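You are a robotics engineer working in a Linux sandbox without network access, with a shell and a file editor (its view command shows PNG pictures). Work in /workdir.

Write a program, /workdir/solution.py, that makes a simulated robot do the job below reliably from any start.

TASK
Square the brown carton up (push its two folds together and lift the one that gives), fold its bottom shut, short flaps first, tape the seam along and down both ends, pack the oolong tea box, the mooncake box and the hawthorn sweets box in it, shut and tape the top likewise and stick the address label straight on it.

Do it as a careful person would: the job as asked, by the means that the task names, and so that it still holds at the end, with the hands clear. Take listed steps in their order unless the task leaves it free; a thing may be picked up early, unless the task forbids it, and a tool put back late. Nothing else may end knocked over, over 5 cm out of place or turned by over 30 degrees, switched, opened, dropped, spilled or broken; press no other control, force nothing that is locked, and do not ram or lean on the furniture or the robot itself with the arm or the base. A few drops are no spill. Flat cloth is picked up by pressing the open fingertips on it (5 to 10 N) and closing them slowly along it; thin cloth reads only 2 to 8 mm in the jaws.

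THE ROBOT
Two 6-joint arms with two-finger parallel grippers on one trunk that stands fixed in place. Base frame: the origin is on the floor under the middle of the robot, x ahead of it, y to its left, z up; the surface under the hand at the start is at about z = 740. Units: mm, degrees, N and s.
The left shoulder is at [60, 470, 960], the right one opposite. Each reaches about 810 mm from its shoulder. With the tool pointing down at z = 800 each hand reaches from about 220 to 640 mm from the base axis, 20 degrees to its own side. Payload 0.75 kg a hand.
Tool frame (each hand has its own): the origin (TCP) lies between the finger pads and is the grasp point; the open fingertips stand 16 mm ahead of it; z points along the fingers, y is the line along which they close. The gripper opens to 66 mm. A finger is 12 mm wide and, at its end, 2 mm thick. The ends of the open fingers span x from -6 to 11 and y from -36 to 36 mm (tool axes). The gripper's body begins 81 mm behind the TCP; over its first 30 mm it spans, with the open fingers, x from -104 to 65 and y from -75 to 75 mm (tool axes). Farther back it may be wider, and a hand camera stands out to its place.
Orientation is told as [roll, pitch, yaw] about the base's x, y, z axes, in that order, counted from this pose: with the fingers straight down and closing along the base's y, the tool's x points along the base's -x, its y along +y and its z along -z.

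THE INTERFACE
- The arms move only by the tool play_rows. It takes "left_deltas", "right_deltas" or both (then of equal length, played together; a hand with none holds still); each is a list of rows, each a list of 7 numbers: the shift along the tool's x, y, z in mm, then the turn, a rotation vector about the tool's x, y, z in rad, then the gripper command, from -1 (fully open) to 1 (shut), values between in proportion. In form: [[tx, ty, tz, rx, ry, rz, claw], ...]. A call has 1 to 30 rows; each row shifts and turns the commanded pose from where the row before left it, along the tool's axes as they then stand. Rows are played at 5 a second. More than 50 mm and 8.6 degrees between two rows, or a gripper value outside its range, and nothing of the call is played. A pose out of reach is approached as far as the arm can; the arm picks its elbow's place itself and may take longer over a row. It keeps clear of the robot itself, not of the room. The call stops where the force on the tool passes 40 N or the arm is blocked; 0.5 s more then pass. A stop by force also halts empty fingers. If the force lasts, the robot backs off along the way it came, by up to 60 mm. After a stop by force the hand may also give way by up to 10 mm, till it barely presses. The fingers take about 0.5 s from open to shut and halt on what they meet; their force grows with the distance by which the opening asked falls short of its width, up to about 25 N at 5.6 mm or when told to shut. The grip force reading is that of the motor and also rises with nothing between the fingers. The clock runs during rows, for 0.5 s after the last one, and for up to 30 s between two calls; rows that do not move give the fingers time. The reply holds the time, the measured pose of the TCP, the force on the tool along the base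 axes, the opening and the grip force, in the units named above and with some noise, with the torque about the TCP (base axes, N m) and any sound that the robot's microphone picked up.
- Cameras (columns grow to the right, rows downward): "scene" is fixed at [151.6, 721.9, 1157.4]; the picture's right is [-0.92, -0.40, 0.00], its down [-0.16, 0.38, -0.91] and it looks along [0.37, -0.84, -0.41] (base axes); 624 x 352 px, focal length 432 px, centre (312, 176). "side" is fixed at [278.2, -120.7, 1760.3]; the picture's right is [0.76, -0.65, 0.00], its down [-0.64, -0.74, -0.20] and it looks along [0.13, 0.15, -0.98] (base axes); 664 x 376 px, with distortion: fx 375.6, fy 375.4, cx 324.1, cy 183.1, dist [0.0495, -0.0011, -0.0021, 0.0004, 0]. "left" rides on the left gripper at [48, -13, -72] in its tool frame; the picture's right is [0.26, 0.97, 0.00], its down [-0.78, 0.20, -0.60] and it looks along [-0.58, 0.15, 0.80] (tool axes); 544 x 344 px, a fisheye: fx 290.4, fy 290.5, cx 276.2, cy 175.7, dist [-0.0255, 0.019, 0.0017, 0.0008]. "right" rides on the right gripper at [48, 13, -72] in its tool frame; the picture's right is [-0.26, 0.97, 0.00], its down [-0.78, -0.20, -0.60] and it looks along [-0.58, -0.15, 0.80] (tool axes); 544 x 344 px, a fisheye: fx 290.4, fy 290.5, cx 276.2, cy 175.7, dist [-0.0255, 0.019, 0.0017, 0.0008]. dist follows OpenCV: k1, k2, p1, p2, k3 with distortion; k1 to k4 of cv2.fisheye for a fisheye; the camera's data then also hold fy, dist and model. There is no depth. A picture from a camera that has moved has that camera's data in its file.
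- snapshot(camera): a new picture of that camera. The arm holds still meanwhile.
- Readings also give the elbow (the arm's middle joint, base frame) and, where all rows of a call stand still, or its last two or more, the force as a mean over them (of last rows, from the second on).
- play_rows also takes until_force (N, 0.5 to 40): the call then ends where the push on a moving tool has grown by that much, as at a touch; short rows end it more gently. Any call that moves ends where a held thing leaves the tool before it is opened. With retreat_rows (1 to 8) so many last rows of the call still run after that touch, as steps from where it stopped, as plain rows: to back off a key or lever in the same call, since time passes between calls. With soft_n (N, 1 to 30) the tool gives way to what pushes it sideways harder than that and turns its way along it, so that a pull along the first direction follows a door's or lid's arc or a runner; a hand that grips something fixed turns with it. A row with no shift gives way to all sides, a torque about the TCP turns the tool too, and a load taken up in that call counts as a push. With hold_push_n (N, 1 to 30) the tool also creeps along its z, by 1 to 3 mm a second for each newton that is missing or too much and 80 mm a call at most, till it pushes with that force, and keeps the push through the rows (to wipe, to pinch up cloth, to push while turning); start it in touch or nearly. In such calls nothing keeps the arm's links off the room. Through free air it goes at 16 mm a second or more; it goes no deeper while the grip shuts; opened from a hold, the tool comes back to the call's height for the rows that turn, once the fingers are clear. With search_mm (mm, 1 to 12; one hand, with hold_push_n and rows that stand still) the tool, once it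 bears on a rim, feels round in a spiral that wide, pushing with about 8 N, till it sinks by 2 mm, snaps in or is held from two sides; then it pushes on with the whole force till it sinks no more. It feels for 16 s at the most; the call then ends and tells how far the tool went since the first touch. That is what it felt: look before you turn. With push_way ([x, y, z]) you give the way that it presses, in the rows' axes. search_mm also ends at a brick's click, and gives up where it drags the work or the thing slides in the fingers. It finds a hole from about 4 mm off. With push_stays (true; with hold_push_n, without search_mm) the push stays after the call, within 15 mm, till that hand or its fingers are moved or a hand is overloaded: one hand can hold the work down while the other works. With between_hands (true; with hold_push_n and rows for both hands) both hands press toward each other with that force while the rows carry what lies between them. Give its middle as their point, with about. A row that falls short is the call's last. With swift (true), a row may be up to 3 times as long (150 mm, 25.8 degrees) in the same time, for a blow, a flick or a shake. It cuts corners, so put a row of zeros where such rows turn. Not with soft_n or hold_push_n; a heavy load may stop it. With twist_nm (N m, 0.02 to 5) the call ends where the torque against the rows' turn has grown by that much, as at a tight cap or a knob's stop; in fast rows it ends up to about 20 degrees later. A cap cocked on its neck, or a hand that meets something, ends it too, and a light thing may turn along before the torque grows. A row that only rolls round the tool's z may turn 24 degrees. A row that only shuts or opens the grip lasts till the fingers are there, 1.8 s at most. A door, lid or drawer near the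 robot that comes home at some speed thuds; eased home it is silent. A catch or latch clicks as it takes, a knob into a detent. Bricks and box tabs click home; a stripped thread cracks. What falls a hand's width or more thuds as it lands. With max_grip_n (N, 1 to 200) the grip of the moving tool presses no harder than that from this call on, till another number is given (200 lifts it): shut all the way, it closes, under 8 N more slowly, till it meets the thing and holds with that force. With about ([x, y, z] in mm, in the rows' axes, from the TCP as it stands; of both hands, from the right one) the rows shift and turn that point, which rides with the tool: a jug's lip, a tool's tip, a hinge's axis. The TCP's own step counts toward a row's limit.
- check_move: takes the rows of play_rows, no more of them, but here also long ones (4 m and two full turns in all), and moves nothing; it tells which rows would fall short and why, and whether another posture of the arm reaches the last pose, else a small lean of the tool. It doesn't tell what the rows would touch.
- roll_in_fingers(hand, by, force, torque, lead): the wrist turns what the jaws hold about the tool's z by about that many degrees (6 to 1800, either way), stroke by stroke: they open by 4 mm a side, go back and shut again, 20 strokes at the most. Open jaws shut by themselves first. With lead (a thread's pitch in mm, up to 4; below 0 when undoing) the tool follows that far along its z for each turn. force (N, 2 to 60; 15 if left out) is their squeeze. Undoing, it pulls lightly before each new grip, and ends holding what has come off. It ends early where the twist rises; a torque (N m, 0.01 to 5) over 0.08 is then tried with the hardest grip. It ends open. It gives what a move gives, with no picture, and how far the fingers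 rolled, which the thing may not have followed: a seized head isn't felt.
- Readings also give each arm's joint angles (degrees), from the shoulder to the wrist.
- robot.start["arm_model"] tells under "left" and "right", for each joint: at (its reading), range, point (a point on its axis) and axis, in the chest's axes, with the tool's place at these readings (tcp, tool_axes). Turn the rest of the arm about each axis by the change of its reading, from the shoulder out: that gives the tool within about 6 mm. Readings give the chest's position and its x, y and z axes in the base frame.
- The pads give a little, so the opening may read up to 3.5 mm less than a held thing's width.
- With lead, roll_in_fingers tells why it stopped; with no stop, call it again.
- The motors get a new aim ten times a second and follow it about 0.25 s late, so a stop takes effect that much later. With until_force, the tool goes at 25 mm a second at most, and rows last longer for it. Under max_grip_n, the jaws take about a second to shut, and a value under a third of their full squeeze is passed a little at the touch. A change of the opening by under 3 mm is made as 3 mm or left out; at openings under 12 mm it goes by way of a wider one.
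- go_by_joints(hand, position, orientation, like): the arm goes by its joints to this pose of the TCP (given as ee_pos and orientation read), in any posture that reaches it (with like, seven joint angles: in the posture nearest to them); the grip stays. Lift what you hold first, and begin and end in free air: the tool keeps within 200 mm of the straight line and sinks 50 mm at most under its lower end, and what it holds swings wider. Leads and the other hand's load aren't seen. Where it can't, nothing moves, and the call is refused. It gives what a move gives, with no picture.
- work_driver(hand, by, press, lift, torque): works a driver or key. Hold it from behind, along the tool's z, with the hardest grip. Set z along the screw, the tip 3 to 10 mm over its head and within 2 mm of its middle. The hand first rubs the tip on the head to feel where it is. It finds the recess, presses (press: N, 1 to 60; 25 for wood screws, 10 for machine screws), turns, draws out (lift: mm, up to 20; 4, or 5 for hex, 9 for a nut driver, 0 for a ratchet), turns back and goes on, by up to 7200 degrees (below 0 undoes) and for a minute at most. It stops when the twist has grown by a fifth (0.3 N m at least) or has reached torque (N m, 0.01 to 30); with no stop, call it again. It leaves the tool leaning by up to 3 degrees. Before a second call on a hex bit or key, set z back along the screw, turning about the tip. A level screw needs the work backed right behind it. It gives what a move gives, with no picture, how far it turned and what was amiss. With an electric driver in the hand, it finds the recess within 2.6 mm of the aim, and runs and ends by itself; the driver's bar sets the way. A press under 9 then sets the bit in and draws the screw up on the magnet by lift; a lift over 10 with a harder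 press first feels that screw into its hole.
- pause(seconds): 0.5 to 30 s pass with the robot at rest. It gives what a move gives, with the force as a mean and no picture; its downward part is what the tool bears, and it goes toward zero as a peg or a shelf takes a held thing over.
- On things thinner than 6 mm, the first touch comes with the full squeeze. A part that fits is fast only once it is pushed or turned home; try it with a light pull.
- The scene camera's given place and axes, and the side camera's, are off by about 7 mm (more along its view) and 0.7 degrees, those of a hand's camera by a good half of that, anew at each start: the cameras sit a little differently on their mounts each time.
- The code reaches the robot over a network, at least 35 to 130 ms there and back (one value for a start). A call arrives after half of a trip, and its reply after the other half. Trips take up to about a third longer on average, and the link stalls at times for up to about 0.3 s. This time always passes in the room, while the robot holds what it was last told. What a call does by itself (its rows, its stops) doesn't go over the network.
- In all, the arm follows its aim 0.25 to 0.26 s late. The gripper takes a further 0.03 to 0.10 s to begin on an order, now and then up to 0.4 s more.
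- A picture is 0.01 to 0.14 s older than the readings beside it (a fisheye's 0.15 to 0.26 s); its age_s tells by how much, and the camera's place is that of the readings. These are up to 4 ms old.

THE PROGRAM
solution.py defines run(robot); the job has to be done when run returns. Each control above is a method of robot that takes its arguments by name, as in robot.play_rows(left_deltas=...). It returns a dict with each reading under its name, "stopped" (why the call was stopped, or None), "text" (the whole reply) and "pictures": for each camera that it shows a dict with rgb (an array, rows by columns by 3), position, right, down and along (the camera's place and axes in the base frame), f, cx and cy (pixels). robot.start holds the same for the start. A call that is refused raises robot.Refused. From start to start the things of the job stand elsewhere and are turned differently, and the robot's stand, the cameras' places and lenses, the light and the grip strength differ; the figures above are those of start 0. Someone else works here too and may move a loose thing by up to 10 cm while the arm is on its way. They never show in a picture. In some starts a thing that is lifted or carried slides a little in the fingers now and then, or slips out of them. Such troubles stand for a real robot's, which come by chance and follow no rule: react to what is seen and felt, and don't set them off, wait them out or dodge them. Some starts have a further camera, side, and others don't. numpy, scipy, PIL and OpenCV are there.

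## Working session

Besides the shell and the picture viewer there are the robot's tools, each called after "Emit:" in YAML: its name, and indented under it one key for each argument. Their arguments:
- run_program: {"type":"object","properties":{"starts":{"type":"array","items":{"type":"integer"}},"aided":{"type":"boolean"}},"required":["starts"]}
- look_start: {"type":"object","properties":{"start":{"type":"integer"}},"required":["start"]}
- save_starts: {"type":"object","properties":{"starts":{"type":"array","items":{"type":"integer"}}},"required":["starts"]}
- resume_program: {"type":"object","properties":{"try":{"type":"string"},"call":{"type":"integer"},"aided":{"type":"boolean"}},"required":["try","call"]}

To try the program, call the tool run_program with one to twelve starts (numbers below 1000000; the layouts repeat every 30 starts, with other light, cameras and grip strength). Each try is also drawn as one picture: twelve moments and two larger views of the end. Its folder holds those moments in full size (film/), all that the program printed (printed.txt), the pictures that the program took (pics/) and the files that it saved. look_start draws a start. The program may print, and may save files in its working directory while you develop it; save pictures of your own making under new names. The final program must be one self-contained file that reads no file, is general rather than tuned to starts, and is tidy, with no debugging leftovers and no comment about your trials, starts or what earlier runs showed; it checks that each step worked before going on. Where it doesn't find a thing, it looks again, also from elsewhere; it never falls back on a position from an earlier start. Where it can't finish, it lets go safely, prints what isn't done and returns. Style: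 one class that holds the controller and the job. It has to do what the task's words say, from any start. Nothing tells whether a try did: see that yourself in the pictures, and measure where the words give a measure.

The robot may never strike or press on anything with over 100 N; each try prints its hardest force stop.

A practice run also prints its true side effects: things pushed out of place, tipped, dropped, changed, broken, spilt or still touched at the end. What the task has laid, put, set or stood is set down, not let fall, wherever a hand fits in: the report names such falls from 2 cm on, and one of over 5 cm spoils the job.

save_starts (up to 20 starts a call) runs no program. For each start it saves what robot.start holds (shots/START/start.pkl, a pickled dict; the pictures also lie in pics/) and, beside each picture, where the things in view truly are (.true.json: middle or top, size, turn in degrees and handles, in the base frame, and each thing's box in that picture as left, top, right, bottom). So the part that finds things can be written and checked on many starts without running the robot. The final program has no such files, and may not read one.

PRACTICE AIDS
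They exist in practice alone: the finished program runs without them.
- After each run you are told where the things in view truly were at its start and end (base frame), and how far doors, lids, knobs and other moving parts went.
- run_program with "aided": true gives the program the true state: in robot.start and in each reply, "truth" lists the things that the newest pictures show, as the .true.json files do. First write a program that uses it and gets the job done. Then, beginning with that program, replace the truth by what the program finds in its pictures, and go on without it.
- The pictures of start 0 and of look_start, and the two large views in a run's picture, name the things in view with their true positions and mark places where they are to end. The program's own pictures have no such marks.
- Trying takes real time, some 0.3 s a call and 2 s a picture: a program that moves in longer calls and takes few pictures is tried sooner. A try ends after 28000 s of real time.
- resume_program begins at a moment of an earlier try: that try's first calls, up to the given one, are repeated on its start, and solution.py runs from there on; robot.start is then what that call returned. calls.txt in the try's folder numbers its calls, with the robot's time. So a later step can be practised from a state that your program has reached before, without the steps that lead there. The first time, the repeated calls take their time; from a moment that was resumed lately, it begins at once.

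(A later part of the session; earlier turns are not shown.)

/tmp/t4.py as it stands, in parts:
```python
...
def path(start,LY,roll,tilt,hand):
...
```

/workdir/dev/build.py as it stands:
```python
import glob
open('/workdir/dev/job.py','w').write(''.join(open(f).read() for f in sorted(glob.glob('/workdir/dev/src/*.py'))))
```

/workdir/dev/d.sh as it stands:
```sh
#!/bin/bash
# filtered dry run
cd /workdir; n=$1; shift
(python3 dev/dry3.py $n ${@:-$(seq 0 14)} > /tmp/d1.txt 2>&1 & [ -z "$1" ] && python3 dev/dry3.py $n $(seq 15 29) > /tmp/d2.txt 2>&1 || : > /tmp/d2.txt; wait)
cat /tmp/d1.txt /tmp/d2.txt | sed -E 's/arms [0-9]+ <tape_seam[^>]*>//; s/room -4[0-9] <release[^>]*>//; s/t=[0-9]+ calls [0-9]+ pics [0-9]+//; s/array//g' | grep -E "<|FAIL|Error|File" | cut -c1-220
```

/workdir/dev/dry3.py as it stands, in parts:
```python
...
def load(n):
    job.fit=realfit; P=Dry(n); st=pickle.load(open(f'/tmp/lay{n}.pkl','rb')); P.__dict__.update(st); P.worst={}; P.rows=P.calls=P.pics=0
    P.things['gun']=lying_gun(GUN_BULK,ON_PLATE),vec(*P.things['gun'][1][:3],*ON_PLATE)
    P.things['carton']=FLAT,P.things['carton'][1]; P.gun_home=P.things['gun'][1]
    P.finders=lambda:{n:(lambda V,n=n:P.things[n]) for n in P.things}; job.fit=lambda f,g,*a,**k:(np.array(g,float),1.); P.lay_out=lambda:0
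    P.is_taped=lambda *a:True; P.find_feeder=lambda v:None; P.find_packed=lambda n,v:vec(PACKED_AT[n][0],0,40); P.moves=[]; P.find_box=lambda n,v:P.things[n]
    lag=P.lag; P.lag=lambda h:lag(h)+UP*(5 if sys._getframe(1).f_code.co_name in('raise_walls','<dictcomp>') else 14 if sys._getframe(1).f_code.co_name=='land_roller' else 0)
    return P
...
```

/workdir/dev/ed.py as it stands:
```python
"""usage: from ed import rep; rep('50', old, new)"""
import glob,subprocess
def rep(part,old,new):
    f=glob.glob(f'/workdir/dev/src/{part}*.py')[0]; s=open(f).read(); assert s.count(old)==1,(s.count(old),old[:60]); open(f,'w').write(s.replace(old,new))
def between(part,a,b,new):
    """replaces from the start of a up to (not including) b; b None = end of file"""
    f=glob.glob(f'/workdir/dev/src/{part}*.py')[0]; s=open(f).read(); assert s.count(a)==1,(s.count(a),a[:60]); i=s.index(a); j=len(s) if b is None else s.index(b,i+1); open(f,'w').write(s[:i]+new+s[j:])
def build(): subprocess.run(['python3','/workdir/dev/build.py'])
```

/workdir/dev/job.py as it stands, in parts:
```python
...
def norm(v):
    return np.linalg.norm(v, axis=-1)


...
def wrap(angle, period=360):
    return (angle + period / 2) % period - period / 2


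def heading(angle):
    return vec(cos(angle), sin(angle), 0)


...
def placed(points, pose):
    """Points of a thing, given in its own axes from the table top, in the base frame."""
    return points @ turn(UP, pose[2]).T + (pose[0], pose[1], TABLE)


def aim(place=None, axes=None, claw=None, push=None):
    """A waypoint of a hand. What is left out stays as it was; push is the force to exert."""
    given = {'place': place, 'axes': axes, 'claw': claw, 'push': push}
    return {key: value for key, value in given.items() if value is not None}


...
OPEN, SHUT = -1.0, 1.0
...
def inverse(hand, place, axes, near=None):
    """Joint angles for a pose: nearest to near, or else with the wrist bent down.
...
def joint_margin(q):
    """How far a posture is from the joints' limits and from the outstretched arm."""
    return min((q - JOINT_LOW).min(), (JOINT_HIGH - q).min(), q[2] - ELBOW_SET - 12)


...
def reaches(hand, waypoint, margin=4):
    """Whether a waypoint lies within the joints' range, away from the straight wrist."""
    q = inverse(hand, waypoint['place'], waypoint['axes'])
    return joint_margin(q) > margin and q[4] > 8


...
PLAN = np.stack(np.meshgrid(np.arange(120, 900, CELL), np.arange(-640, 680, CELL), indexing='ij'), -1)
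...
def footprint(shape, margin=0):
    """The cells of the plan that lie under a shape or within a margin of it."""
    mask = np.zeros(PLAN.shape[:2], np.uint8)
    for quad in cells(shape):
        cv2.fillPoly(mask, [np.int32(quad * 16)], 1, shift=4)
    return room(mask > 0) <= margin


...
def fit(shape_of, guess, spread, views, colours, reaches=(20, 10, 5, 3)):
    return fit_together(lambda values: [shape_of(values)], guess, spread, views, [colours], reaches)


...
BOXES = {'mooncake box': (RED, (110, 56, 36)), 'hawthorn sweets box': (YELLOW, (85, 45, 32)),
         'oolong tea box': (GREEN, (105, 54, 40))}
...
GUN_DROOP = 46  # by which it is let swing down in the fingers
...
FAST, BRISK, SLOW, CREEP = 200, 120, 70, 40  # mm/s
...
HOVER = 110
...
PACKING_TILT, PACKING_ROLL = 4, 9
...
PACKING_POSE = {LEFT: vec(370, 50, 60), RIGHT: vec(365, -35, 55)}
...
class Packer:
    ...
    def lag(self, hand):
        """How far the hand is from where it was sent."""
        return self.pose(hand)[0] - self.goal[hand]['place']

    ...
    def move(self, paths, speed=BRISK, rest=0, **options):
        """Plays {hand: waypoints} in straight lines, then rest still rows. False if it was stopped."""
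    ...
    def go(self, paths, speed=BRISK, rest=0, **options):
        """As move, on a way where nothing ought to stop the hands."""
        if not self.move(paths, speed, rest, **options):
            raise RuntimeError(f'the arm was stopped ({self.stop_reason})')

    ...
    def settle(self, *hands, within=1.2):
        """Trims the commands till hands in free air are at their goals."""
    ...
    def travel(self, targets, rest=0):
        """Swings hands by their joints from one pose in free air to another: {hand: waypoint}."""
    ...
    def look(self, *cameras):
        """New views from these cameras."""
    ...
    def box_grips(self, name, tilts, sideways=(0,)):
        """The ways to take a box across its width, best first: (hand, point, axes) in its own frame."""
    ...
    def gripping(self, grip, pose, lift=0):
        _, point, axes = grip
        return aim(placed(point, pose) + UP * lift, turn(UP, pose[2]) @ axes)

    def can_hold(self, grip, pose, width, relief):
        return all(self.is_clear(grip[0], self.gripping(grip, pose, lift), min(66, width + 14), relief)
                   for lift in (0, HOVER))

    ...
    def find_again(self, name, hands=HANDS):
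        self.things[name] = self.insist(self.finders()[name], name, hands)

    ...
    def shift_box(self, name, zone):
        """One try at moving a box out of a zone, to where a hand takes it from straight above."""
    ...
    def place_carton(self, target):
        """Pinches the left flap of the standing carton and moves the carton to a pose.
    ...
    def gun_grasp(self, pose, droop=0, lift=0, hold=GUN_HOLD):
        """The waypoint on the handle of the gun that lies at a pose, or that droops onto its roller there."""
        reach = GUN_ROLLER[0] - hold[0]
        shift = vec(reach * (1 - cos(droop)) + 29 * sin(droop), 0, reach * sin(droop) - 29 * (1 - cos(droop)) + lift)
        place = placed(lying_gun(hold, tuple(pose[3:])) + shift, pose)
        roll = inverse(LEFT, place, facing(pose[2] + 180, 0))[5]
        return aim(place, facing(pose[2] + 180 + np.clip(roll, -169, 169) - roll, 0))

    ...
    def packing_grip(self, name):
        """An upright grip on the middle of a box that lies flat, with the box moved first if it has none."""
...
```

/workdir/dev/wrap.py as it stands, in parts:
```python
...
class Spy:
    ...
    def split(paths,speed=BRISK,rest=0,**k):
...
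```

```bash
cd /workdir; cat > /tmp/c.py <<'EOF'
import glob,cv2,numpy as np
fs=sorted(glob.glob('/workdir/runs/124_start80/pics/*_side.png'),key=lambda f:int(f.split('/')[-1].split('_')[0]))
fs=[f for f in fs if 440<int(f.split('/')[-1].split('_')[0])]
fs=fs[::5][:24]
ims=[]
for f in fs:
    im=cv2.imread(f)[20:280,270:500]; im=cv2.convertScaleAbs(im,alpha=1.4); cv2.putText(im,f.split('/')[-1][:4],(4,14),0,.5,(255,255,255)); ims.append(im)
ims+=[ims[0]*0]*(-len(ims)%6); cv2.imwrite('v/a.png',np.vstack([np.hstack(ims[i:i+6]) for i in range(0,len(ims),6)]))
EOF
python3 /tmp/c.py; sed -n '/    def bear(/,/^$/p;/    def settle(/,/^$/p;/    def place_carton(/,/^    def [a-z_]*(/p' dev/job.py | head -70; grep -n "^PACKING\|^PARKING\|^WORK_POSE\|^SHOULDER\|^HOVER" dev/job.py
```

```text
    def settle(self, *hands, within=1.2):
        """Trims the commands till hands in free air are at their goals."""
        for _ in range(3):
            off = [hand for hand in hands if norm(self.lag(hand)) > within]
            if not off:
                return
            for hand in off:
                error = np.clip(self.goal[hand]['q'] - self.joints(hand), -1.5, 1.5)
                self.trim[hand] = self.trim[hand] + error
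                self.slack[hand] = np.where(np.abs(error) > .07, np.sign(error) * JOINT_FRICTION, self.slack[hand])
            self.go({hand: [aim()] for hand in off}, rest=1)

    def bear(self, pushes, depth=25):
        """Creeps hands on till they exert these forces: {hand: force}. False if they sink past a depth."""
        def sunk(since):
            return max((self.pose(hand)[0] - since[hand]) @ unit(push) for hand, push in pushes.items())

    def place_carton(self, target):
        """Pinches the left flap of the standing carton and moves the carton to a pose.

        A flap that is spread wide is lifted by the closing fingers, which keeps the hand off the shelf.
        """
        for _ in range(4):
            pose = self.things['carton'][1]
            if norm(pose[:2] - target[:2]) < 12 and abs(pose[2] - target[2]) < 4:
                return
            angle = pose[5] + np.clip(-45 - pose[5], 0, 17)
            axes = turn(UP, pose[2]) @ turn(AHEAD, angle) @ facing(180, 0)
            place, _ = self.at_flap(LEFTWARD, angle, 35, 1.5)
            self.travel({LEFT: aim(place - 110 * axes[:, 2], axes, OPEN)})
            self.go({LEFT: [aim(place - 60 * axes[:, 2])]})
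            self.go({LEFT: [aim(place)]}, SLOW, rest=1)
            self.pinch(LEFT)
            swing = turn(UP, target[2] - pose[2])
            end = placed(0 * UP, target) + swing @ (place - placed(0 * UP, pose))
            self.go({LEFT: [aim(place + 6 * UP), aim(end + 6 * UP, swing @ axes), aim(end)]}, SLOW, rest=1)
            self.go({LEFT: [aim(claw=opening(50))]}, rest=2)
            self.go({LEFT: [self.shifted(LEFT, -90 * self.goal[LEFT]['axes'][:, 2])]})
            self.find_standing(near=vec(*target, *pose[3:]))
        raise RuntimeError('the carton does not come into place')

    def fold_short_flaps(self, hold):
98:SHOULDER = {LEFT: vec(60, 470, 960), RIGHT: vec(60, -470, 960)}
561:HOVER = 110
564:PACKING_TILT, PACKING_ROLL = 4, 9
566:PARKING = {LEFT: vec(420, 300), RIGHT: vec(380, -330)}
569:WORK_POSE = vec(352, 45, 46)
571:PACKING_POSE = {LEFT: vec(370, 50, 60), RIGHT: vec(365, -35, 55)}
```

View /workdir/v/a.png

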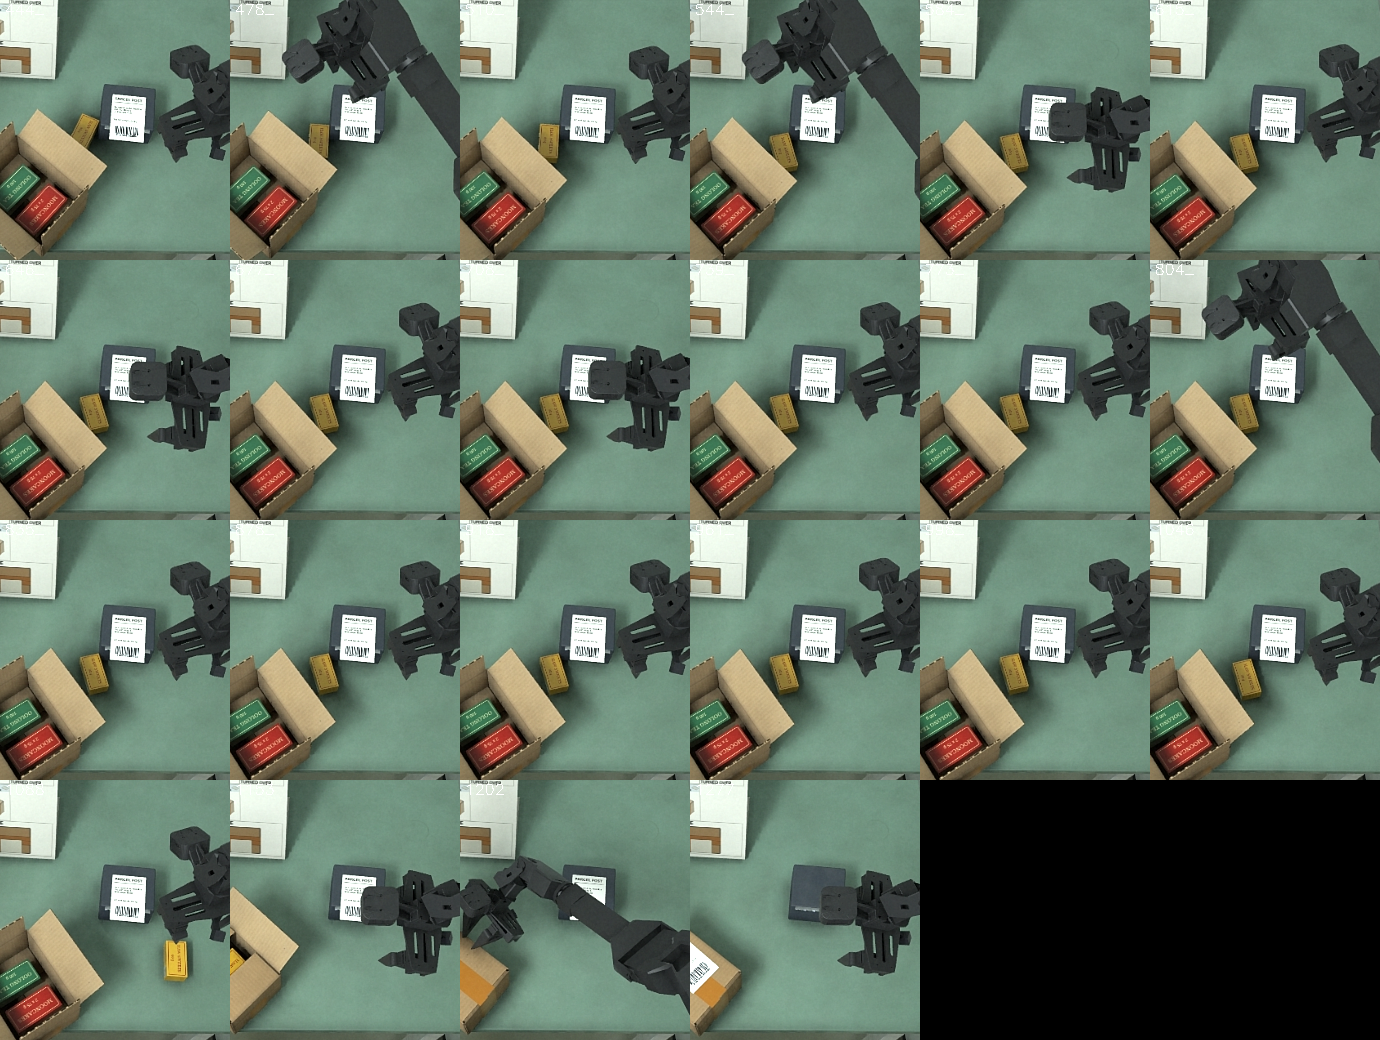

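```bash
cd /workdir; cat > /tmp/e2.py <<'EOF'
import sys; sys.path.insert(0,'dev')
from ed import *
between('40', "    def take_box(self, name, grip):", "        if held:\n", '''    def sight_box(self, name, grip):
        """The pose of a box as the open hand sees it from close by, or None. Against glare it looks from several places."""
        hand, (shape, pose) = grip[0], self.things[name]
        place, axes = self.gripping(grip, pose, HOVER).values()
        fits = []
        for back in (35, 0, 65):
            post = aim(place + back * axes[:, 0], axes, OPEN)
            if not back or reaches(hand, post):
                self.travel({hand: post}, rest=2)
                fits.append(fit(lambda v: placed(shape, v), pose, (6, 6, 6), self.look(hand), BOXES[name][:1]))
                if fits[-1][1] > .65:
                    break
        seen, support = max(fits, key=lambda entry: entry[1])
        return seen if support > .52 and norm(seen[:2] - pose[:2]) < 25 else None

    def straddle(self, grip, pose):
        """Lowers the open fingers over a box. If one lands on its top, they try a little to each side."""
        hand = grip[0]
        for aside in (0, 7, -7):
            shifted = pose + aside * heading(pose[2] + 90)
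            self.go({hand: [self.gripping(grip, shifted, 30)]}, rest=1)
            self.settle(hand)
            if self.move({hand: [self.gripping(grip, shifted)]}, CREEP, until_force=22) and self.lag(hand)[2] < 6:
                return True
            self.move({hand: [self.gripping(grip, shifted, 30)]}, SLOW)
        return False

    def take_box(self, name, grip):
        """Takes a box and lifts it. False, with the hand open above it, if it moved or slipped."""
        hand, (shape, expected) = grip[0], self.things[name]
        width = np.ptp(shape[..., 1])
        pose = self.sight_box(name, grip)
        if pose is None:
            self.find_again(name)
            pose, change = expected, self.things[name][1] - expected
            if norm(change[:2]) + abs(wrap(change[2], 180)) > 10:
                return False
            self.travel({hand: self.gripping(grip, pose, HOVER)})
        self.things[name] = shape, pose
        held = self.straddle(grip, pose)
''')
between('70', "    def packing_grip(self, name):", "    def find_packed", '''    def packing_grip(self, name):
        """An upright grip on the middle of a box that lies flat, and that stays free when the carton is in place.

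        A box that has none is moved first, with the carton out of its way.
        """
        for _ in range(6):
            self.find_again(name)
            (shape, pose), (carton, standing) = self.things[name], self.things['carton']
            for grip in self.box_grips(name, (PACKING_TILT,)):
                in_place = footprint(placed(carton, PACKING_POSE[grip[0]])) * carton[..., 2].max()
                if abs(grip[1][0]) < 1 and self.can_hold(grip, pose, np.ptp(shape[..., 1]), in_place):
                    return grip
            if norm(pose[:2] - standing[:2]) < 280 and not self.box_grips(name, (0, 15, -15)):
                self.place_carton(max(PACKING_POSE.values(), key=lambda place: norm(place[:2] - pose[:2])))
                self.find_again(name)
            self.shift_box(name, norm(PLAN - PACKING_POSE[RIGHT][:2]) < 250)
        raise RuntimeError(f'there is no way to take the {name}')

''')
build()
EOF
python3 /tmp/e2.py; sed -n '/^def heading/,/^$/p;/^def footprint/,/^def /p;/^def aim/,/^def /p' dev/job.py; sed -n '/    def take_box/,/return True/p' dev/job.py | tail -12; sed -n '/    def move(/,/    def go(/p' dev/job.py | head -70; (timeout 280 dev/d.sh 14 > /tmp/dry_all.txt 2>&1; grep -v "^[0-9]* shut and tap  *joint [0-9]* q6 [0-9]* *$" /tmp/dry_all.txt | head -30)
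```

```text
def heading(angle):
    return vec(cos(angle), sin(angle), 0)

def aim(place=None, axes=None, claw=None, push=None):
    """A waypoint of a hand. What is left out stays as it was; push is the force to exert."""
    given = {'place': place, 'axes': axes, 'claw': claw, 'push': push}
    return {key: value for key, value in given.items() if value is not None}


def tip_aim(place, axes, claw=None, push=None, corner=0):
def footprint(shape, margin=0):
    """The cells of the plan that lie under a shape or within a margin of it."""
    mask = np.zeros(PLAN.shape[:2], np.uint8)
    for quad in cells(shape):
        cv2.fillPoly(mask, [np.int32(quad * 16)], 1, shift=4)
    return room(mask > 0) <= margin


def room(taken):
                return False
            self.travel({hand: self.gripping(grip, pose, HOVER)})
        self.things[name] = shape, pose
        held = self.straddle(grip, pose)
        if held:
            self.move({hand: [aim(claw=SHUT)]}, rest=5, max_grip_n=BOX_GRIP)
            held = self.holds(hand, width) and self.move({hand: [self.gripping(grip, pose, HOVER)]})
        if not (held and self.holds(hand, width)):
            self.move({hand: [aim(claw=OPEN), aim(), self.gripping(grip, pose, HOVER)]}, SLOW)
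            return False
        self.held_box = name, grip
        return True
    def move(self, paths, speed=BRISK, rest=0, **options):
        """Plays {hand: waypoints} in straight lines, then rest still rows. False if it was stopped."""
        goals = {hand: [self.goal[hand]] for hand in paths}
        for waypoints in zip(*paths.values()):
            legs = {hand: (goals[hand][-1], {**goals[hand][-1], **point}) for hand, point in zip(paths, waypoints)}
            count = int(np.ceil(max(max(norm(b['place'] - a['place']) * 5 / min(speed, 170),
                                        norm(turn_of(b['axes'] @ a['axes'].T)) / min(7, speed / 16),
                                        norm(b['push'] - a['push']) / 3, 1) for a, b in legs.values())))
            for hand, (a, b) in legs.items():
                swing = turn_of(b['axes'] @ a['axes'].T)
                for part in np.arange(1, count + 1) / count:
                    place, push = (a[key] + part * (b[key] - a[key]) for key in ('place', 'push'))
                    axes = turn(swing, part) @ a['axes']
                    q = inverse(hand, place, axes, goals[hand][-1]['q'])
                    if joint_margin(q) < 0:
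                        raise RuntimeError(f'the {hand} hand does not reach {place.round()}')
                    goals[hand].append({**aim(place, axes, b['claw'], push), 'q': q})
        goals = {hand: path[1:] + path[-1:] * rest for hand, path in goals.items()}
        for first in range(0, len(next(iter(goals.values()))), 30):
            rows = {hand + '_deltas': [self.row_to(hand, goal) for goal in path[first:first + 30]]
                    for hand, path in goals.items()}
            self.reading = self.robot.play_rows(**rows, **options)
            self.rips += len(re.findall(r'\brip\b', self.reading['text']))
            if self.reading['stopped'] or 'out of reach' in self.reading['text']:
                self.take_stop(paths)
                return False
        return True

    def take_stop(self, moving):
        """A stop leaves both hands where they are. One that was only holding something down presses again."""
        reason = self.reading['stopped'] or 'out of reach'
        holding = {hand: [goal] for hand, goal in self.goal.items()
                   if hand not in moving and hand + ' hand' not in reason and goal['push'].any()}
        for hand in HANDS:
            self.stay(hand)
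        if holding:
            self.move(holding, CREEP)
        self.stop_reason = reason

    def go(self, paths, speed=BRISK, rest=0, **options):
1 stick the la  arms 32 joint 33 q6 18 room 8 <label:1963.stick_label:1953 ('r', 31, ([ 187., -112.,  843.]))>
3 stick the la  arms 32 joint 27 q6 19 room 8 <label:1963.stick_label:1953 ('r', 31, ([ 187., -112.,  843.]))>
7 stick the la  arms 32 joint 33 q6 15 room 8 <label:1963.stick_label:1953 ('r', 31, ([ 187., -112.,  843.]))>
FAIL 9 shut and tape the bottom the tape gun cannot be taken []
11 pack the moo  arms 198 joint 20 q6 32 room 6 <take_box:1016.straddle:999 ('r', 17, ([ 620., -289.,  821.]))>
12 square the c  arms 113 joint 31 q6 31 room 6 <square:1219.raise_walls:1284 ('l', 50, ([420., 280., 804.]))>
12 turn the car  arms 148 joint 24 q6 22 room 7 <turn_over:1456 ('l', 147, ([306., 294., 843.]))>
20 pack the haw  arms 160 joint 6 q6 10 room 7 <take_box:1016.straddle:999 ('r', 16, ([ 575., -194.,  822.]))>
21 turn the car  arms 148 joint 24 q6 22 room 7 <turn_over:1456 ('l', 147, ([306., 294., 843.]))>
22 stick the la  arms 32 joint 33 q6 14 room 8 <label:1963.stick_label:1953 ('r', 31, ([ 187., -112.,  843.]))>
23 stick the la  arms 32 joint 33 q6 24 room 8 <label:1963.stick_label:1953 ('r', 31, ([ 187., -112.,  843.]))>
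24 stick the la  arms 32 joint 33 q6 15 room 8 <label:1963.stick_label:1953 ('r', 31, ([ 187., -112.,  843.]))>
25 square the c  arms 113 joint 23 q6 14 room 4 <square:1219.raise_walls:1284 ('l', 46, ([402., 364., 802.]))>
25 stand it on   arms 182 joint 22 q6 27 room 8 <stand_up:1314 ('l', 20, ([183.,  97., 843.]))>
25 stick the la  arms 32 joint 33 q6 16 room 8 <label:1963.stick_label:1953 ('r', 31, ([ 187., -112.,  843.]))>
```

```bash
cd /workdir; cat > /tmp/endm.py <<'EOF'
import sys,glob,cv2,numpy as np
ims=[]
for r in sys.argv[1:]:
    n=lambda f:int(f.split('/')[-1].split('_')[0])
    row=[]
    f=sorted(glob.glob(f'/workdir/runs/{r}/pics/*_scene.png'),key=n)[-1]
    im=cv2.imread(f); h,w=im.shape[:2]; row.append(cv2.resize(im[int(.3*h):int(.95*h),int(.36*w):int(.8*w)],(250,210),interpolation=cv2.INTER_CUBIC))
    for cam in 'right',:
        f=sorted(glob.glob(f'/workdir/runs/{r}/pics/*_{cam}.png'),key=n)[-1]
        im=cv2.imread(f); h,w=im.shape[:2]; row.append(cv2.resize(im[0:int(.55*h),int(.35*w):int(.75*w)],(240,210),interpolation=cv2.INTER_CUBIC))
    im=cv2.convertScaleAbs(np.hstack(row),alpha=1.25); cv2.putText(im,r,(4,14),0,.5,(255,255,255)); ims.append(im)
ims+=[ims[0]*0]*(-len(ims)%3); cv2.imwrite('/workdir/v/b.png',np.vstack([np.hstack(ims[i:i+3]) for i in range(0,len(ims),3)]))
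EOF
python3 /tmp/endm.py 124_start{79,80,82,84,72,78,64,74,86}
```

```text
(no output)
```

View /workdir/v/b.png

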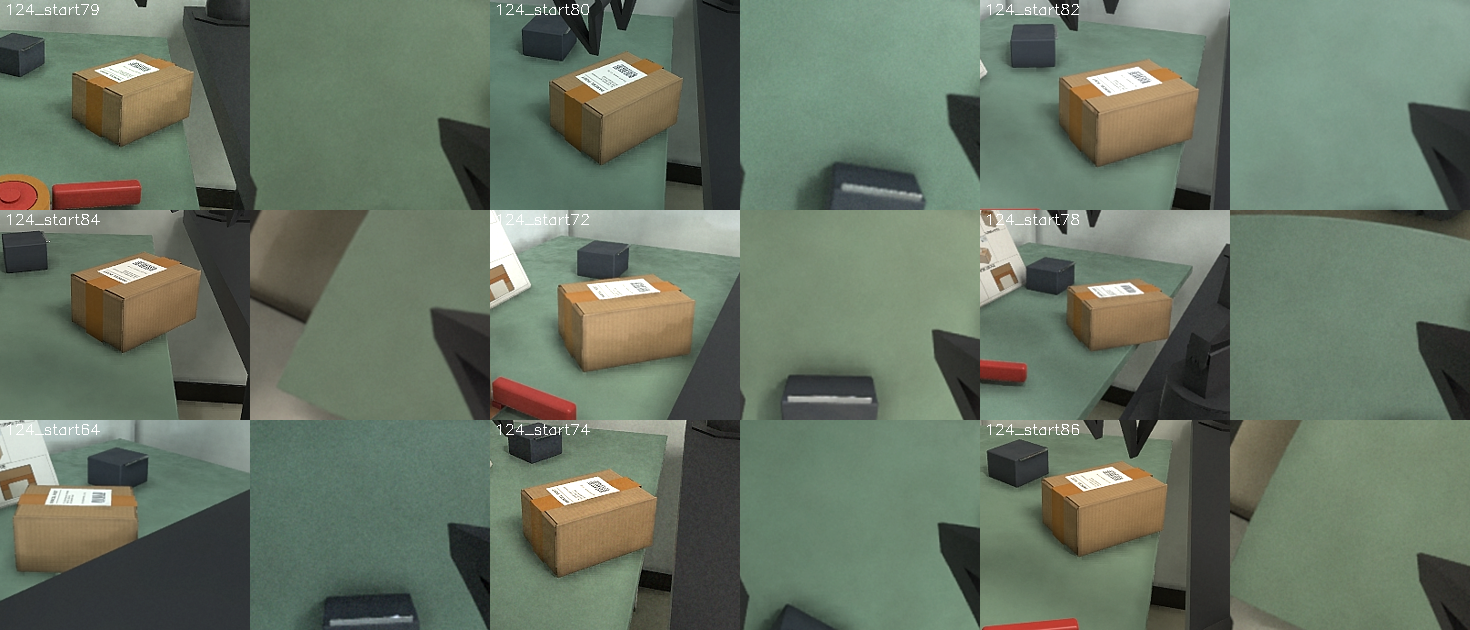

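```bash
cd /workdir; for d in $(ls -d runs/*_start9 runs/*_start39 2>/dev/null | sort -t/ -k2 -n | tail -4); do echo $d; tail -4 $d/printed.txt | cut -c1-160; done; python3 - <<'EOF'
import json,glob
for s in range(30):
    for f in glob.glob(f'/workdir/shots/{s}/pics/*.true.json'):
        t=json.load(open(f)); t=t if isinstance(t,list) else t.get('things',t)
        g=[x for x in t if 'gun' in str(x.get('name',''))] if isinstance(t,list) else []
        if g: print(s,g[0].get('middle'),g[0].get('turn',g[0].get('turned')),end=' | '); break
EOF
echo; grep -n "gun" dev/dry3.py | head; cp dev/job.py solution.py; python3 -c "import solution"
```

```text
runs/114_start9




3 None None | 5 None None | 8 None None | 10 None None | 11 None None | 13 None None | 16 None None | 19 None None | 27 None None | 29 None None | 
6:    P.things['gun']=lying_gun(GUN_BULK,ON_PLATE),vec(*P.things['gun'][1][:3],*ON_PLATE)
7:    P.things['carton']=FLAT,P.things['carton'][1]; P.gun_home=P.things['gun'][1]
```

```bash
cd /workdir; cat dev/dry3.py | head -40 | cut -c1-220; cat runs/114_start9/printed.txt | grep -v '^$' | tail -5 | cut -c1-200; grep -n "^GUN_LANDING" dev/job.py; grep -n "start9\b" -r runs/*/printed.txt | head -2
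```

```text
"""dry run of the later steps"""
import sys; sys.path.insert(0,'/workdir/dev')
from dry2 import *
def load(n):
    job.fit=realfit; P=Dry(n); st=pickle.load(open(f'/tmp/lay{n}.pkl','rb')); P.__dict__.update(st); P.worst={}; P.rows=P.calls=P.pics=0
    P.things['gun']=lying_gun(GUN_BULK,ON_PLATE),vec(*P.things['gun'][1][:3],*ON_PLATE)
    P.things['carton']=FLAT,P.things['carton'][1]; P.gun_home=P.things['gun'][1]
    P.finders=lambda:{n:(lambda V,n=n:P.things[n]) for n in P.things}; job.fit=lambda f,g,*a,**k:(np.array(g,float),1.); P.lay_out=lambda:0
    P.is_taped=lambda *a:True; P.find_feeder=lambda v:None; P.find_packed=lambda n,v:vec(PACKED_AT[n][0],0,40); P.moves=[]; P.find_box=lambda n,v:P.things[n]
    lag=P.lag; P.lag=lambda h:lag(h)+UP*(5 if sys._getframe(1).f_code.co_name in('raise_walls','<dictcomp>') else 14 if sys._getframe(1).f_code.co_name=='land_roller' else 0)
    return P
if __name__=='__main__':
  for n in map(int,sys.argv[2:] or range(30)):
    P=load(n)
    for name,f,c in P.steps()[1:int(sys.argv[1])]:
        try: f(); c()
        except RuntimeError as e: print('FAIL',n,name,e,[x.lineno for x in traceback.extract_tb(sys.exc_info()[2])][1:-2]); break
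        if len(sys.argv)==3 or any(v[0]<{'arms':20,'joint':3,'q6':7,'room':8}[k] for k,v in P.worst.items()): report(P,'%d %s'%(n,name[:12]))
        P.worst={}
    fit find_gun [385.7 327.9 354.2] 0.76
    fit find_gun [385.8 327.9 354.2] 0.74
== call 613 t=968 put the tape gun back
      T 288 99 792 y45 t90 kb=90 kt=90 fb=90 ft=90 lb=89 lt=90 lw=89 rb=89 rt=90
      T red tape gun [382.0, 324.0, 769.0] yaw=-7.0 tilt=0 foot_top_z=[740.0, 798.0]
572:GUN_LANDING = vec(410, 410, 10, *ON_PLATE)
```

```bash
cd /workdir; cat > /tmp/g9.py <<'EOF'
import sys; sys.path.insert(0,'/workdir/dev')
from dry3 import *
for n in range(30):
    P=load(n); pose=P.things['gun'][1]; out=[]
    for droop,lift in ((0,8),(0,130),(GUN_DROOP,0),(0,0)):
        w=P.gun_grasp(pose,droop,lift); q=inverse(LEFT,w['place'],w['axes']); out.append(round(joint_margin(q),1))
    if min(out)<9 or n==9: print(n,pose.round(),out,[inverse(LEFT,*P.gun_grasp(pose,d,l).values()).round() for d,l in((0,8),(0,130))])
EOF
python3 /tmp/g9.py; sed -n '/^def reaches/,/^$/p;/^def joint_margin/,/^$/p' dev/job.py; grep -n "^JOINT_RANGE\|^LIMITS\|^RANGE" dev/job.py
```

```text
0 [564. 396. 348.   0.   0.  29.] [np.float64(6.0), np.float64(6.0), np.float64(6.0), np.float64(6.0)] [array([ 10.,  37.,  93.,  -0.,  50., 169.]), array([ 10.,  25.,  87.,  -0.,  68., 169.])]
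1 [488. 468.   0.   0.   0.  29.] [np.float64(6.0), np.float64(6.0), np.float64(6.0), np.float64(6.0)] [array([   3.,   26.,  114.,   -0.,   40., -169.]), array([   3.,   11.,  108.,   -0.,   60., -169.])]
2 [468. 444.   0.   0.   0.  29.] [np.float64(6.0), np.float64(6.0), np.float64(6.0), np.float64(6.0)] [array([   7.,   24.,  118.,   -0.,   38., -169.]), array([   7.,    9.,  113.,   -0.,   59., -169.])]
3 [585. 451.  -3.   0.   0.  29.] [np.float64(6.0), np.float64(6.0), np.float64(6.0), np.float64(6.0)] [array([   4.,   40.,   88.,   -0.,   53., -169.]), array([   4.,   28.,   82.,   -0.,   70., -169.])]
5 [490. 383.  -4.   0.   0.  29.] [np.float64(6.1), np.float64(6.1), np.float64(6.0), np.float64(6.1)] [array([  15.,   28.,  111.,   -0.,   41., -169.]), array([  15.,   14.,  105.,   -0.,   61., -169.])]
6 [472. 464. 354.   0.   0.  29.] [np.float64(6.0), np.float64(6.0), np.float64(6.0), np.float64(6.0)] [array([  3.,  24., 118.,  -0.,  38., 169.]), array([  3.,   9., 113.,  -0.,  59., 169.])]
9 [468. 460. 354.   0.   0.  29.] [np.float64(6.0), np.float64(6.0), np.float64(6.0), np.float64(6.0)] [array([  4.,  24., 119.,  -0.,  37., 169.]), array([  4.,   8., 113.,  -0.,  59., 169.])]
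14 [560. 360. 348.   0.   0.  29.] [np.float64(6.0), np.float64(6.0), np.float64(6.0), np.float64(6.0)] [array([  15.,   38.,   92.,   -0.,   51., -169.]), array([  15.,   26.,   86.,   -0.,   68., -169.])]
17 [432. 484.   6.   0.   0.  29.] [np.float64(6.0), np.float64(6.0), np.float64(6.0), np.float64(6.0)] [array([   2.,   20.,  127.,   -0.,   33., -169.]), array([   2.,    3.,  121.,   -0.,   57., -169.])]
23 [476. 460. 354.   0.   0.  29.] [np.float64(6.0), np.float64(6.0), np.float64(6.0), np.float64(6.0)] [array([  4.,  25., 117.,  -0.,  38., 169.]), array([  4.,   9., 112.,  -0.,  59., 169.])]
24 [532. 432.   6.   0.   0.  29.] [np.float64(9.3), np.float64(9.3), np.float64(7.1), np.float64(9.3)] [array([   8.,   33.,  101.,   -0.,   46., -166.]), array([   8.,   20.,   96.,   -0.,   65., -166.])]
def joint_margin(q):
    """How far a posture is from the joints' limits and from the outstretched arm."""
    return min((q - JOINT_LOW).min(), (JOINT_HIGH - q).min(), q[2] - ELBOW_SET - 12)

def reaches(hand, waypoint, margin=4):
    """Whether a waypoint lies within the joints' range, away from the straight wrist."""
    q = inverse(hand, waypoint['place'], waypoint['axes'])
    return joint_margin(q) > margin and q[4] > 8
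```

Emit:
run_program:
  starts: [71,110,69,60,61,62,63,66,67,68,70,85]

```text
start 71: the program ran to its end; ended at 983 s after 681 calls; force stops 0; side effects: parcel is still touched; picture: runs/125_start71/film.png
truly, at the start (base frame, mm): brown carton middle [507.0, 212.0, 742.0], turned -103.0 degrees; oolong tea box middle [558.0, -117.0, 760.0], turned -166.0 degrees; brown carton inside top [464.0, 221.0, 813.0], turned -103.0 degrees; mooncake box middle [545.0, -281.0, 758.0], turned 122.0 degrees; hawthorn sweets box middle [368.0, -303.0, 756.0], turned 88.0 degrees; address label middle [650.0, -230.0, 815.0], turned -90.0 degrees; brown carton right bottom flap middle [390.0, 64.0, 744.0], turned to -0.0 degrees (shut 90.0, open 0.0); brown carton back bottom flap middle [392.0, 94.0, 751.0], turned to 0.0 degrees (shut 90.0, open 0.0); brown carton back wall middle [477.0, 75.0, 751.0], turned to 178.0 degrees (shut 90.0, open 0.0); brown carton right top flap middle [550.0, 28.0, 744.0], turned to -0.0 degrees (shut 90.0, open 0.0); brown carton front bottom flap middle [423.0, 230.0, 742.0], turned to 0.0 degrees (shut 90.0, open 0.0); brown carton back top flap middle [561.0, 56.0, 751.0], turned to 0.0 degrees (shut 90.0, open 0.0); brown carton left bottom flap middle [433.0, 259.0, 748.0], turned to 0.0 degrees (shut 90.0, open 0.0); label feeder middle [676.0, -230.0, 777.0], turned -90.0 degrees; brown carton left wall middle [514.0, 241.0, 748.0], turned to 2.0 degrees (shut 90.0, open 0.0)
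truly, at the end (base frame, mm): brown carton middle [241.0, 97.0, 833.0], turned -125.0 degrees; oolong tea box middle [441.0, -413.0, 760.0], turned -149.0 degrees; brown carton inside top [276.0, 53.0, 896.0], turned -125.0 degrees; mooncake box middle [545.0, -281.0, 758.0], turned 122.0 degrees; hawthorn sweets box middle [368.0, -303.0, 756.0], turned 88.0 degrees; address label middle [650.0, -230.0, 815.0], turned -90.0 degrees; brown carton left bottom flap middle [312.0, 106.0, 915.0], turned to 89.6 degrees (shut 90.0, open 0.0); brown carton left wall middle [350.0, 135.0, 881.0], turned to 89.8 degrees (shut 90.0, open 0.0); brown carton front bottom flap middle [247.0, 75.0, 891.0], turned to 89.1 degrees (shut 90.0, open 0.0); brown carton back bottom flap middle [300.0, 31.0, 913.0], turned to 89.1 degrees (shut 90.0, open 0.0); brown carton left top flap middle [383.0, 136.0, 805.0], turned to 0.4 degrees (shut 90.0, open 0.0); brown carton back wall middle [347.0, 10.0, 877.0], turned to 90.2 degrees (shut 90.0, open 0.0); brown carton right bottom flap middle [239.0, 0.0, 881.0], turned to 89.6 degrees (shut 90.0, open 0.0); brown carton right wall middle [238.0, -28.0, 829.0], turned to 89.8 degrees (shut 90.0, open 0.0); brown carton front top flap middle [276.0, 99.0, 754.0], turned to 0.2 degrees (shut 90.0, open 0.0); brown carton back top flap middle [381.0, 12.0, 797.0], turned to 1.1 degrees (shut 90.0, open 0.0)
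truly, parts that move: brown carton right bottom flap turns from 90 (shut) to 0 (open) degrees: -0 at the start, -0.1 to 143.4 on the way, 89.6 at the end; brown carton back bottom flap turns from 90 (shut) to 0 (open) degrees: 0 at the start, -7.8 to 90.4 on the way, 89.1 at the end; brown carton back wall turns from 90 (shut) to 0 (open) degrees: 178 at the start, 45 to 178 on the way, 90.2 at the end; brown carton right top flap turns from 90 (shut) to 0 (open) degrees: -0 at the start, -0 to -0 on the way, 0 at the end; brown carton front bottom flap turns from 90 (shut) to 0 (open) degrees: 0 at the start, -4.7 to 90.4 on the way, 89.1 at the end; brown carton back top flap turns from 90 (shut) to 0 (open) degrees: 0 at the start, -8.3 to 2.8 on the way, 1.1 at the end; brown carton left bottom flap turns from 90 (shut) to 0 (open) degrees: 0 at the start, 0 to 142 on the way, 89.6 at the end; brown carton left wall turns from 90 (shut) to 0 (open) degrees: 2 at the start, 2 to 135 on the way, 89.8 at the end
Checking on the attempt to shut and tape the bottom: the carton is not to be seen
Trying to shut and tape the bottom: the carton is not to be seen
Checking on the attempt to shut and tape the bottom: the carton is not to be seen
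Trying to shut and tape the bottom: the carton is not to be seen
Checking on the attempt to shut and tape the bottom: the carton is not to be seen
Trying to shut and tape the bottom: the carton is not to be seen
Checking on the attempt to shut and tape the bottom: the carton is not to be seen
Trying to shut and tape the bottom: the carton is not to be seen
Checking on the attempt to shut and tape the bottom: the carton is not to be seen
Trying to shut and tape the bottom: the carton is not to be seen
Checking on the attempt to shut and tape the bottom: the carton is not to be seen
Not done: shut and tape the bottom, put the tape gun back, turn the carton over, spread the top flaps, pack the oolong tea box, pack the mooncake box, pack the hawthorn sweets box, shut and tape the top, stick the label on, put the tape gun back

start 110: the program ran to its end; ended at 1014 s after 598 calls; force stops 0; side effects: mooncake box was let fall 2 cm into its place; picture: runs/125_start110/film.png
truly, at the start (base frame, mm): brown carton middle [369.0, 79.0, 742.0], turned -98.0 degrees; oolong tea box middle [357.0, -410.0, 760.0], turned 52.0 degrees; brown carton inside top [324.0, 85.0, 813.0], turned -98.0 degrees; mooncake box middle [314.0, -248.0, 758.0], turned 73.0 degrees; hawthorn sweets box middle [597.0, -126.0, 756.0], turned 150.0 degrees; address label middle [516.0, -250.0, 815.0], turned -96.0 degrees; brown carton left wall middle [373.0, 108.0, 748.0], turned to 2.0 degrees (shut 90.0, open 0.0); brown carton left bottom flap middle [291.0, 120.0, 748.0], turned to 0.0 degrees (shut 90.0, open 0.0); brown carton front bottom flap middle [283.0, 90.0, 742.0], turned to 0.0 degrees (shut 90.0, open 0.0); brown carton left top flap middle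 [454.0, 97.0, 748.0], turned to 0.0 degrees (shut 90.0, open 0.0); brown carton back wall middle [349.0, -60.0, 751.0], turned to 178.0 degrees (shut 90.0, open 0.0); brown carton front top flap middle [454.0, 67.0, 742.0], turned to 0.0 degrees (shut 90.0, open 0.0); brown carton back bottom flap middle [264.0, -48.0, 751.0], turned to 0.0 degrees (shut 90.0, open 0.0); brown carton right wall middle [345.0, -90.0, 744.0], turned to 2.0 degrees (shut 90.0, open 0.0); brown carton back top flap middle [435.0, -72.0, 751.0], turned to 0.0 degrees (shut 90.0, open 0.0); brown carton right bottom flap middle [264.0, -79.0, 744.0], turned to -0.0 degrees (shut 90.0, open 0.0)
truly, at the end (base frame, mm): brown carton middle [279.0, 101.0, 792.0], turned 45.0 degrees; address label middle [341.0, 42.0, 845.0], turned -47.0 degrees; brown carton right top flap middle [378.0, 98.0, 839.0], turned to 90.0 degrees (shut 90.0, open 0.0); brown carton front top flap middle [304.0, 76.0, 843.0], turned to 90.3 degrees (shut 90.0, open 0.0); brown carton right wall middle [403.0, 123.0, 792.0], turned to 88.7 degrees (shut 90.0, open 0.0); brown carton back top flap middle [357.0, 27.0, 843.0], turned to 90.3 degrees (shut 90.0, open 0.0); brown carton left top flap middle [284.0, 5.0, 839.0], turned to 90.0 degrees (shut 90.0, open 0.0); brown carton left wall middle [259.0, -21.0, 792.0], turned to 88.7 degrees (shut 90.0, open 0.0); label feeder middle [541.0, -253.0, 777.0], turned -96.0 degrees; brown carton back wall middle [383.0, 2.0, 792.0], turned to 91.3 degrees (shut 90.0, open 0.0); red tape gun middle [497.0, 449.0, 769.0], turned -15.0 degrees
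truly, parts that move: brown carton left wall turns from 90 (shut) to 0 (open) degrees: 2 at the start, 2 to 135 on the way, 88.7 at the end; brown carton left bottom flap turns from 90 (shut) to 0 (open) degrees: 0 at the start, 0 to 142.5 on the way, 89.7 at the end; brown carton front bottom flap turns from 90 (shut) to 0 (open) degrees: 0 at the start, -0.8 to 90.4 on the way, 90 at the end; brown carton left top flap turns from 90 (shut) to 0 (open) degrees: 0 at the start, 0 to 141.6 on the way, 90 at the end; brown carton back wall turns from 90 (shut) to 0 (open) degrees: 178 at the start, 45 to 178 on the way, 91.3 at the end; brown carton front top flap turns from 90 (shut) to 0 (open) degrees: 0 at the start, -108.4 to 90.4 on the way, 90.3 at the end; brown carton back bottom flap turns from 90 (shut) to 0 (open) degrees: 0 at the start, -11.1 to 90.4 on the way, 90 at the end; brown carton right wall turns from 90 (shut) to 0 (open) degrees: 2 at the start, 2 to 135 on the way, 88.7 at the end
The job is done.

start 69: the program ran to its end; ended at 1100 s after 673 calls; force stops 0; side effects: none; picture: runs/125_start69/film.png
truly, at the start (base frame, mm): brown carton middle [386.0, 150.0, 742.0], turned 13.0 degrees; oolong tea box middle [410.0, -220.0, 760.0], turned -86.0 degrees; brown carton inside top [396.0, 106.0, 813.0], turned 13.0 degrees; mooncake box middle [486.0, -8.0, 758.0], turned -151.0 degrees; hawthorn sweets box middle [308.0, -360.0, 756.0], turned 159.0 degrees; address label middle [545.0, -274.0, 815.0], turned -53.0 degrees; brown carton left wall middle [357.0, 143.0, 748.0], turned to 2.0 degrees (shut 90.0, open 0.0); brown carton left bottom flap middle [375.0, 63.0, 748.0], turned to 0.0 degrees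 (shut 90.0, open 0.0); brown carton left top flap middle [338.0, 223.0, 748.0], turned to 0.0 degrees (shut 90.0, open 0.0); brown carton front bottom flap middle [405.0, 66.0, 742.0], turned to 0.0 degrees (shut 90.0, open 0.0); brown carton front top flap middle [366.0, 234.0, 742.0], turned to 0.0 degrees (shut 90.0, open 0.0); label feeder middle [566.0, -259.0, 777.0], turned -53.0 degrees; brown carton back wall middle [522.0, 181.0, 751.0], turned to 178.0 degrees (shut 90.0, open 0.0); brown carton back bottom flap middle [542.0, 97.0, 751.0], turned to 0.0 degrees (shut 90.0, open 0.0); brown carton back top flap middle [503.0, 265.0, 751.0], turned to 0.0 degrees (shut 90.0, open 0.0); brown carton right top flap middle [533.0, 268.0, 744.0], turned to -0.0 degrees (shut 90.0, open 0.0)
truly, at the end (base frame, mm): brown carton middle [286.0, 87.0, 792.0], turned 48.0 degrees; address label middle [349.0, 32.0, 845.0], turned -42.0 degrees; brown carton right top flap middle [385.0, 88.0, 839.0], turned to 90.0 degrees (shut 90.0, open 0.0); brown carton front top flap middle [313.0, 63.0, 843.0], turned to 90.3 degrees (shut 90.0, open 0.0); brown carton right wall middle [409.0, 115.0, 792.0], turned to 89.0 degrees (shut 90.0, open 0.0); brown carton back top flap middle [368.0, 16.0, 843.0], turned to 90.3 degrees (shut 90.0, open 0.0); brown carton left top flap middle [296.0, -9.0, 839.0], turned to 90.0 degrees (shut 90.0, open 0.0); brown carton left wall middle [272.0, -36.0, 792.0], turned to 89.0 degrees (shut 90.0, open 0.0); brown carton back wall middle [394.0, -8.0, 792.0], turned to 91.0 degrees (shut 90.0, open 0.0); label feeder middle [566.0, -259.0, 777.0], turned -53.0 degrees; red tape gun middle [466.0, 458.0, 769.0], turned -14.0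 degrees
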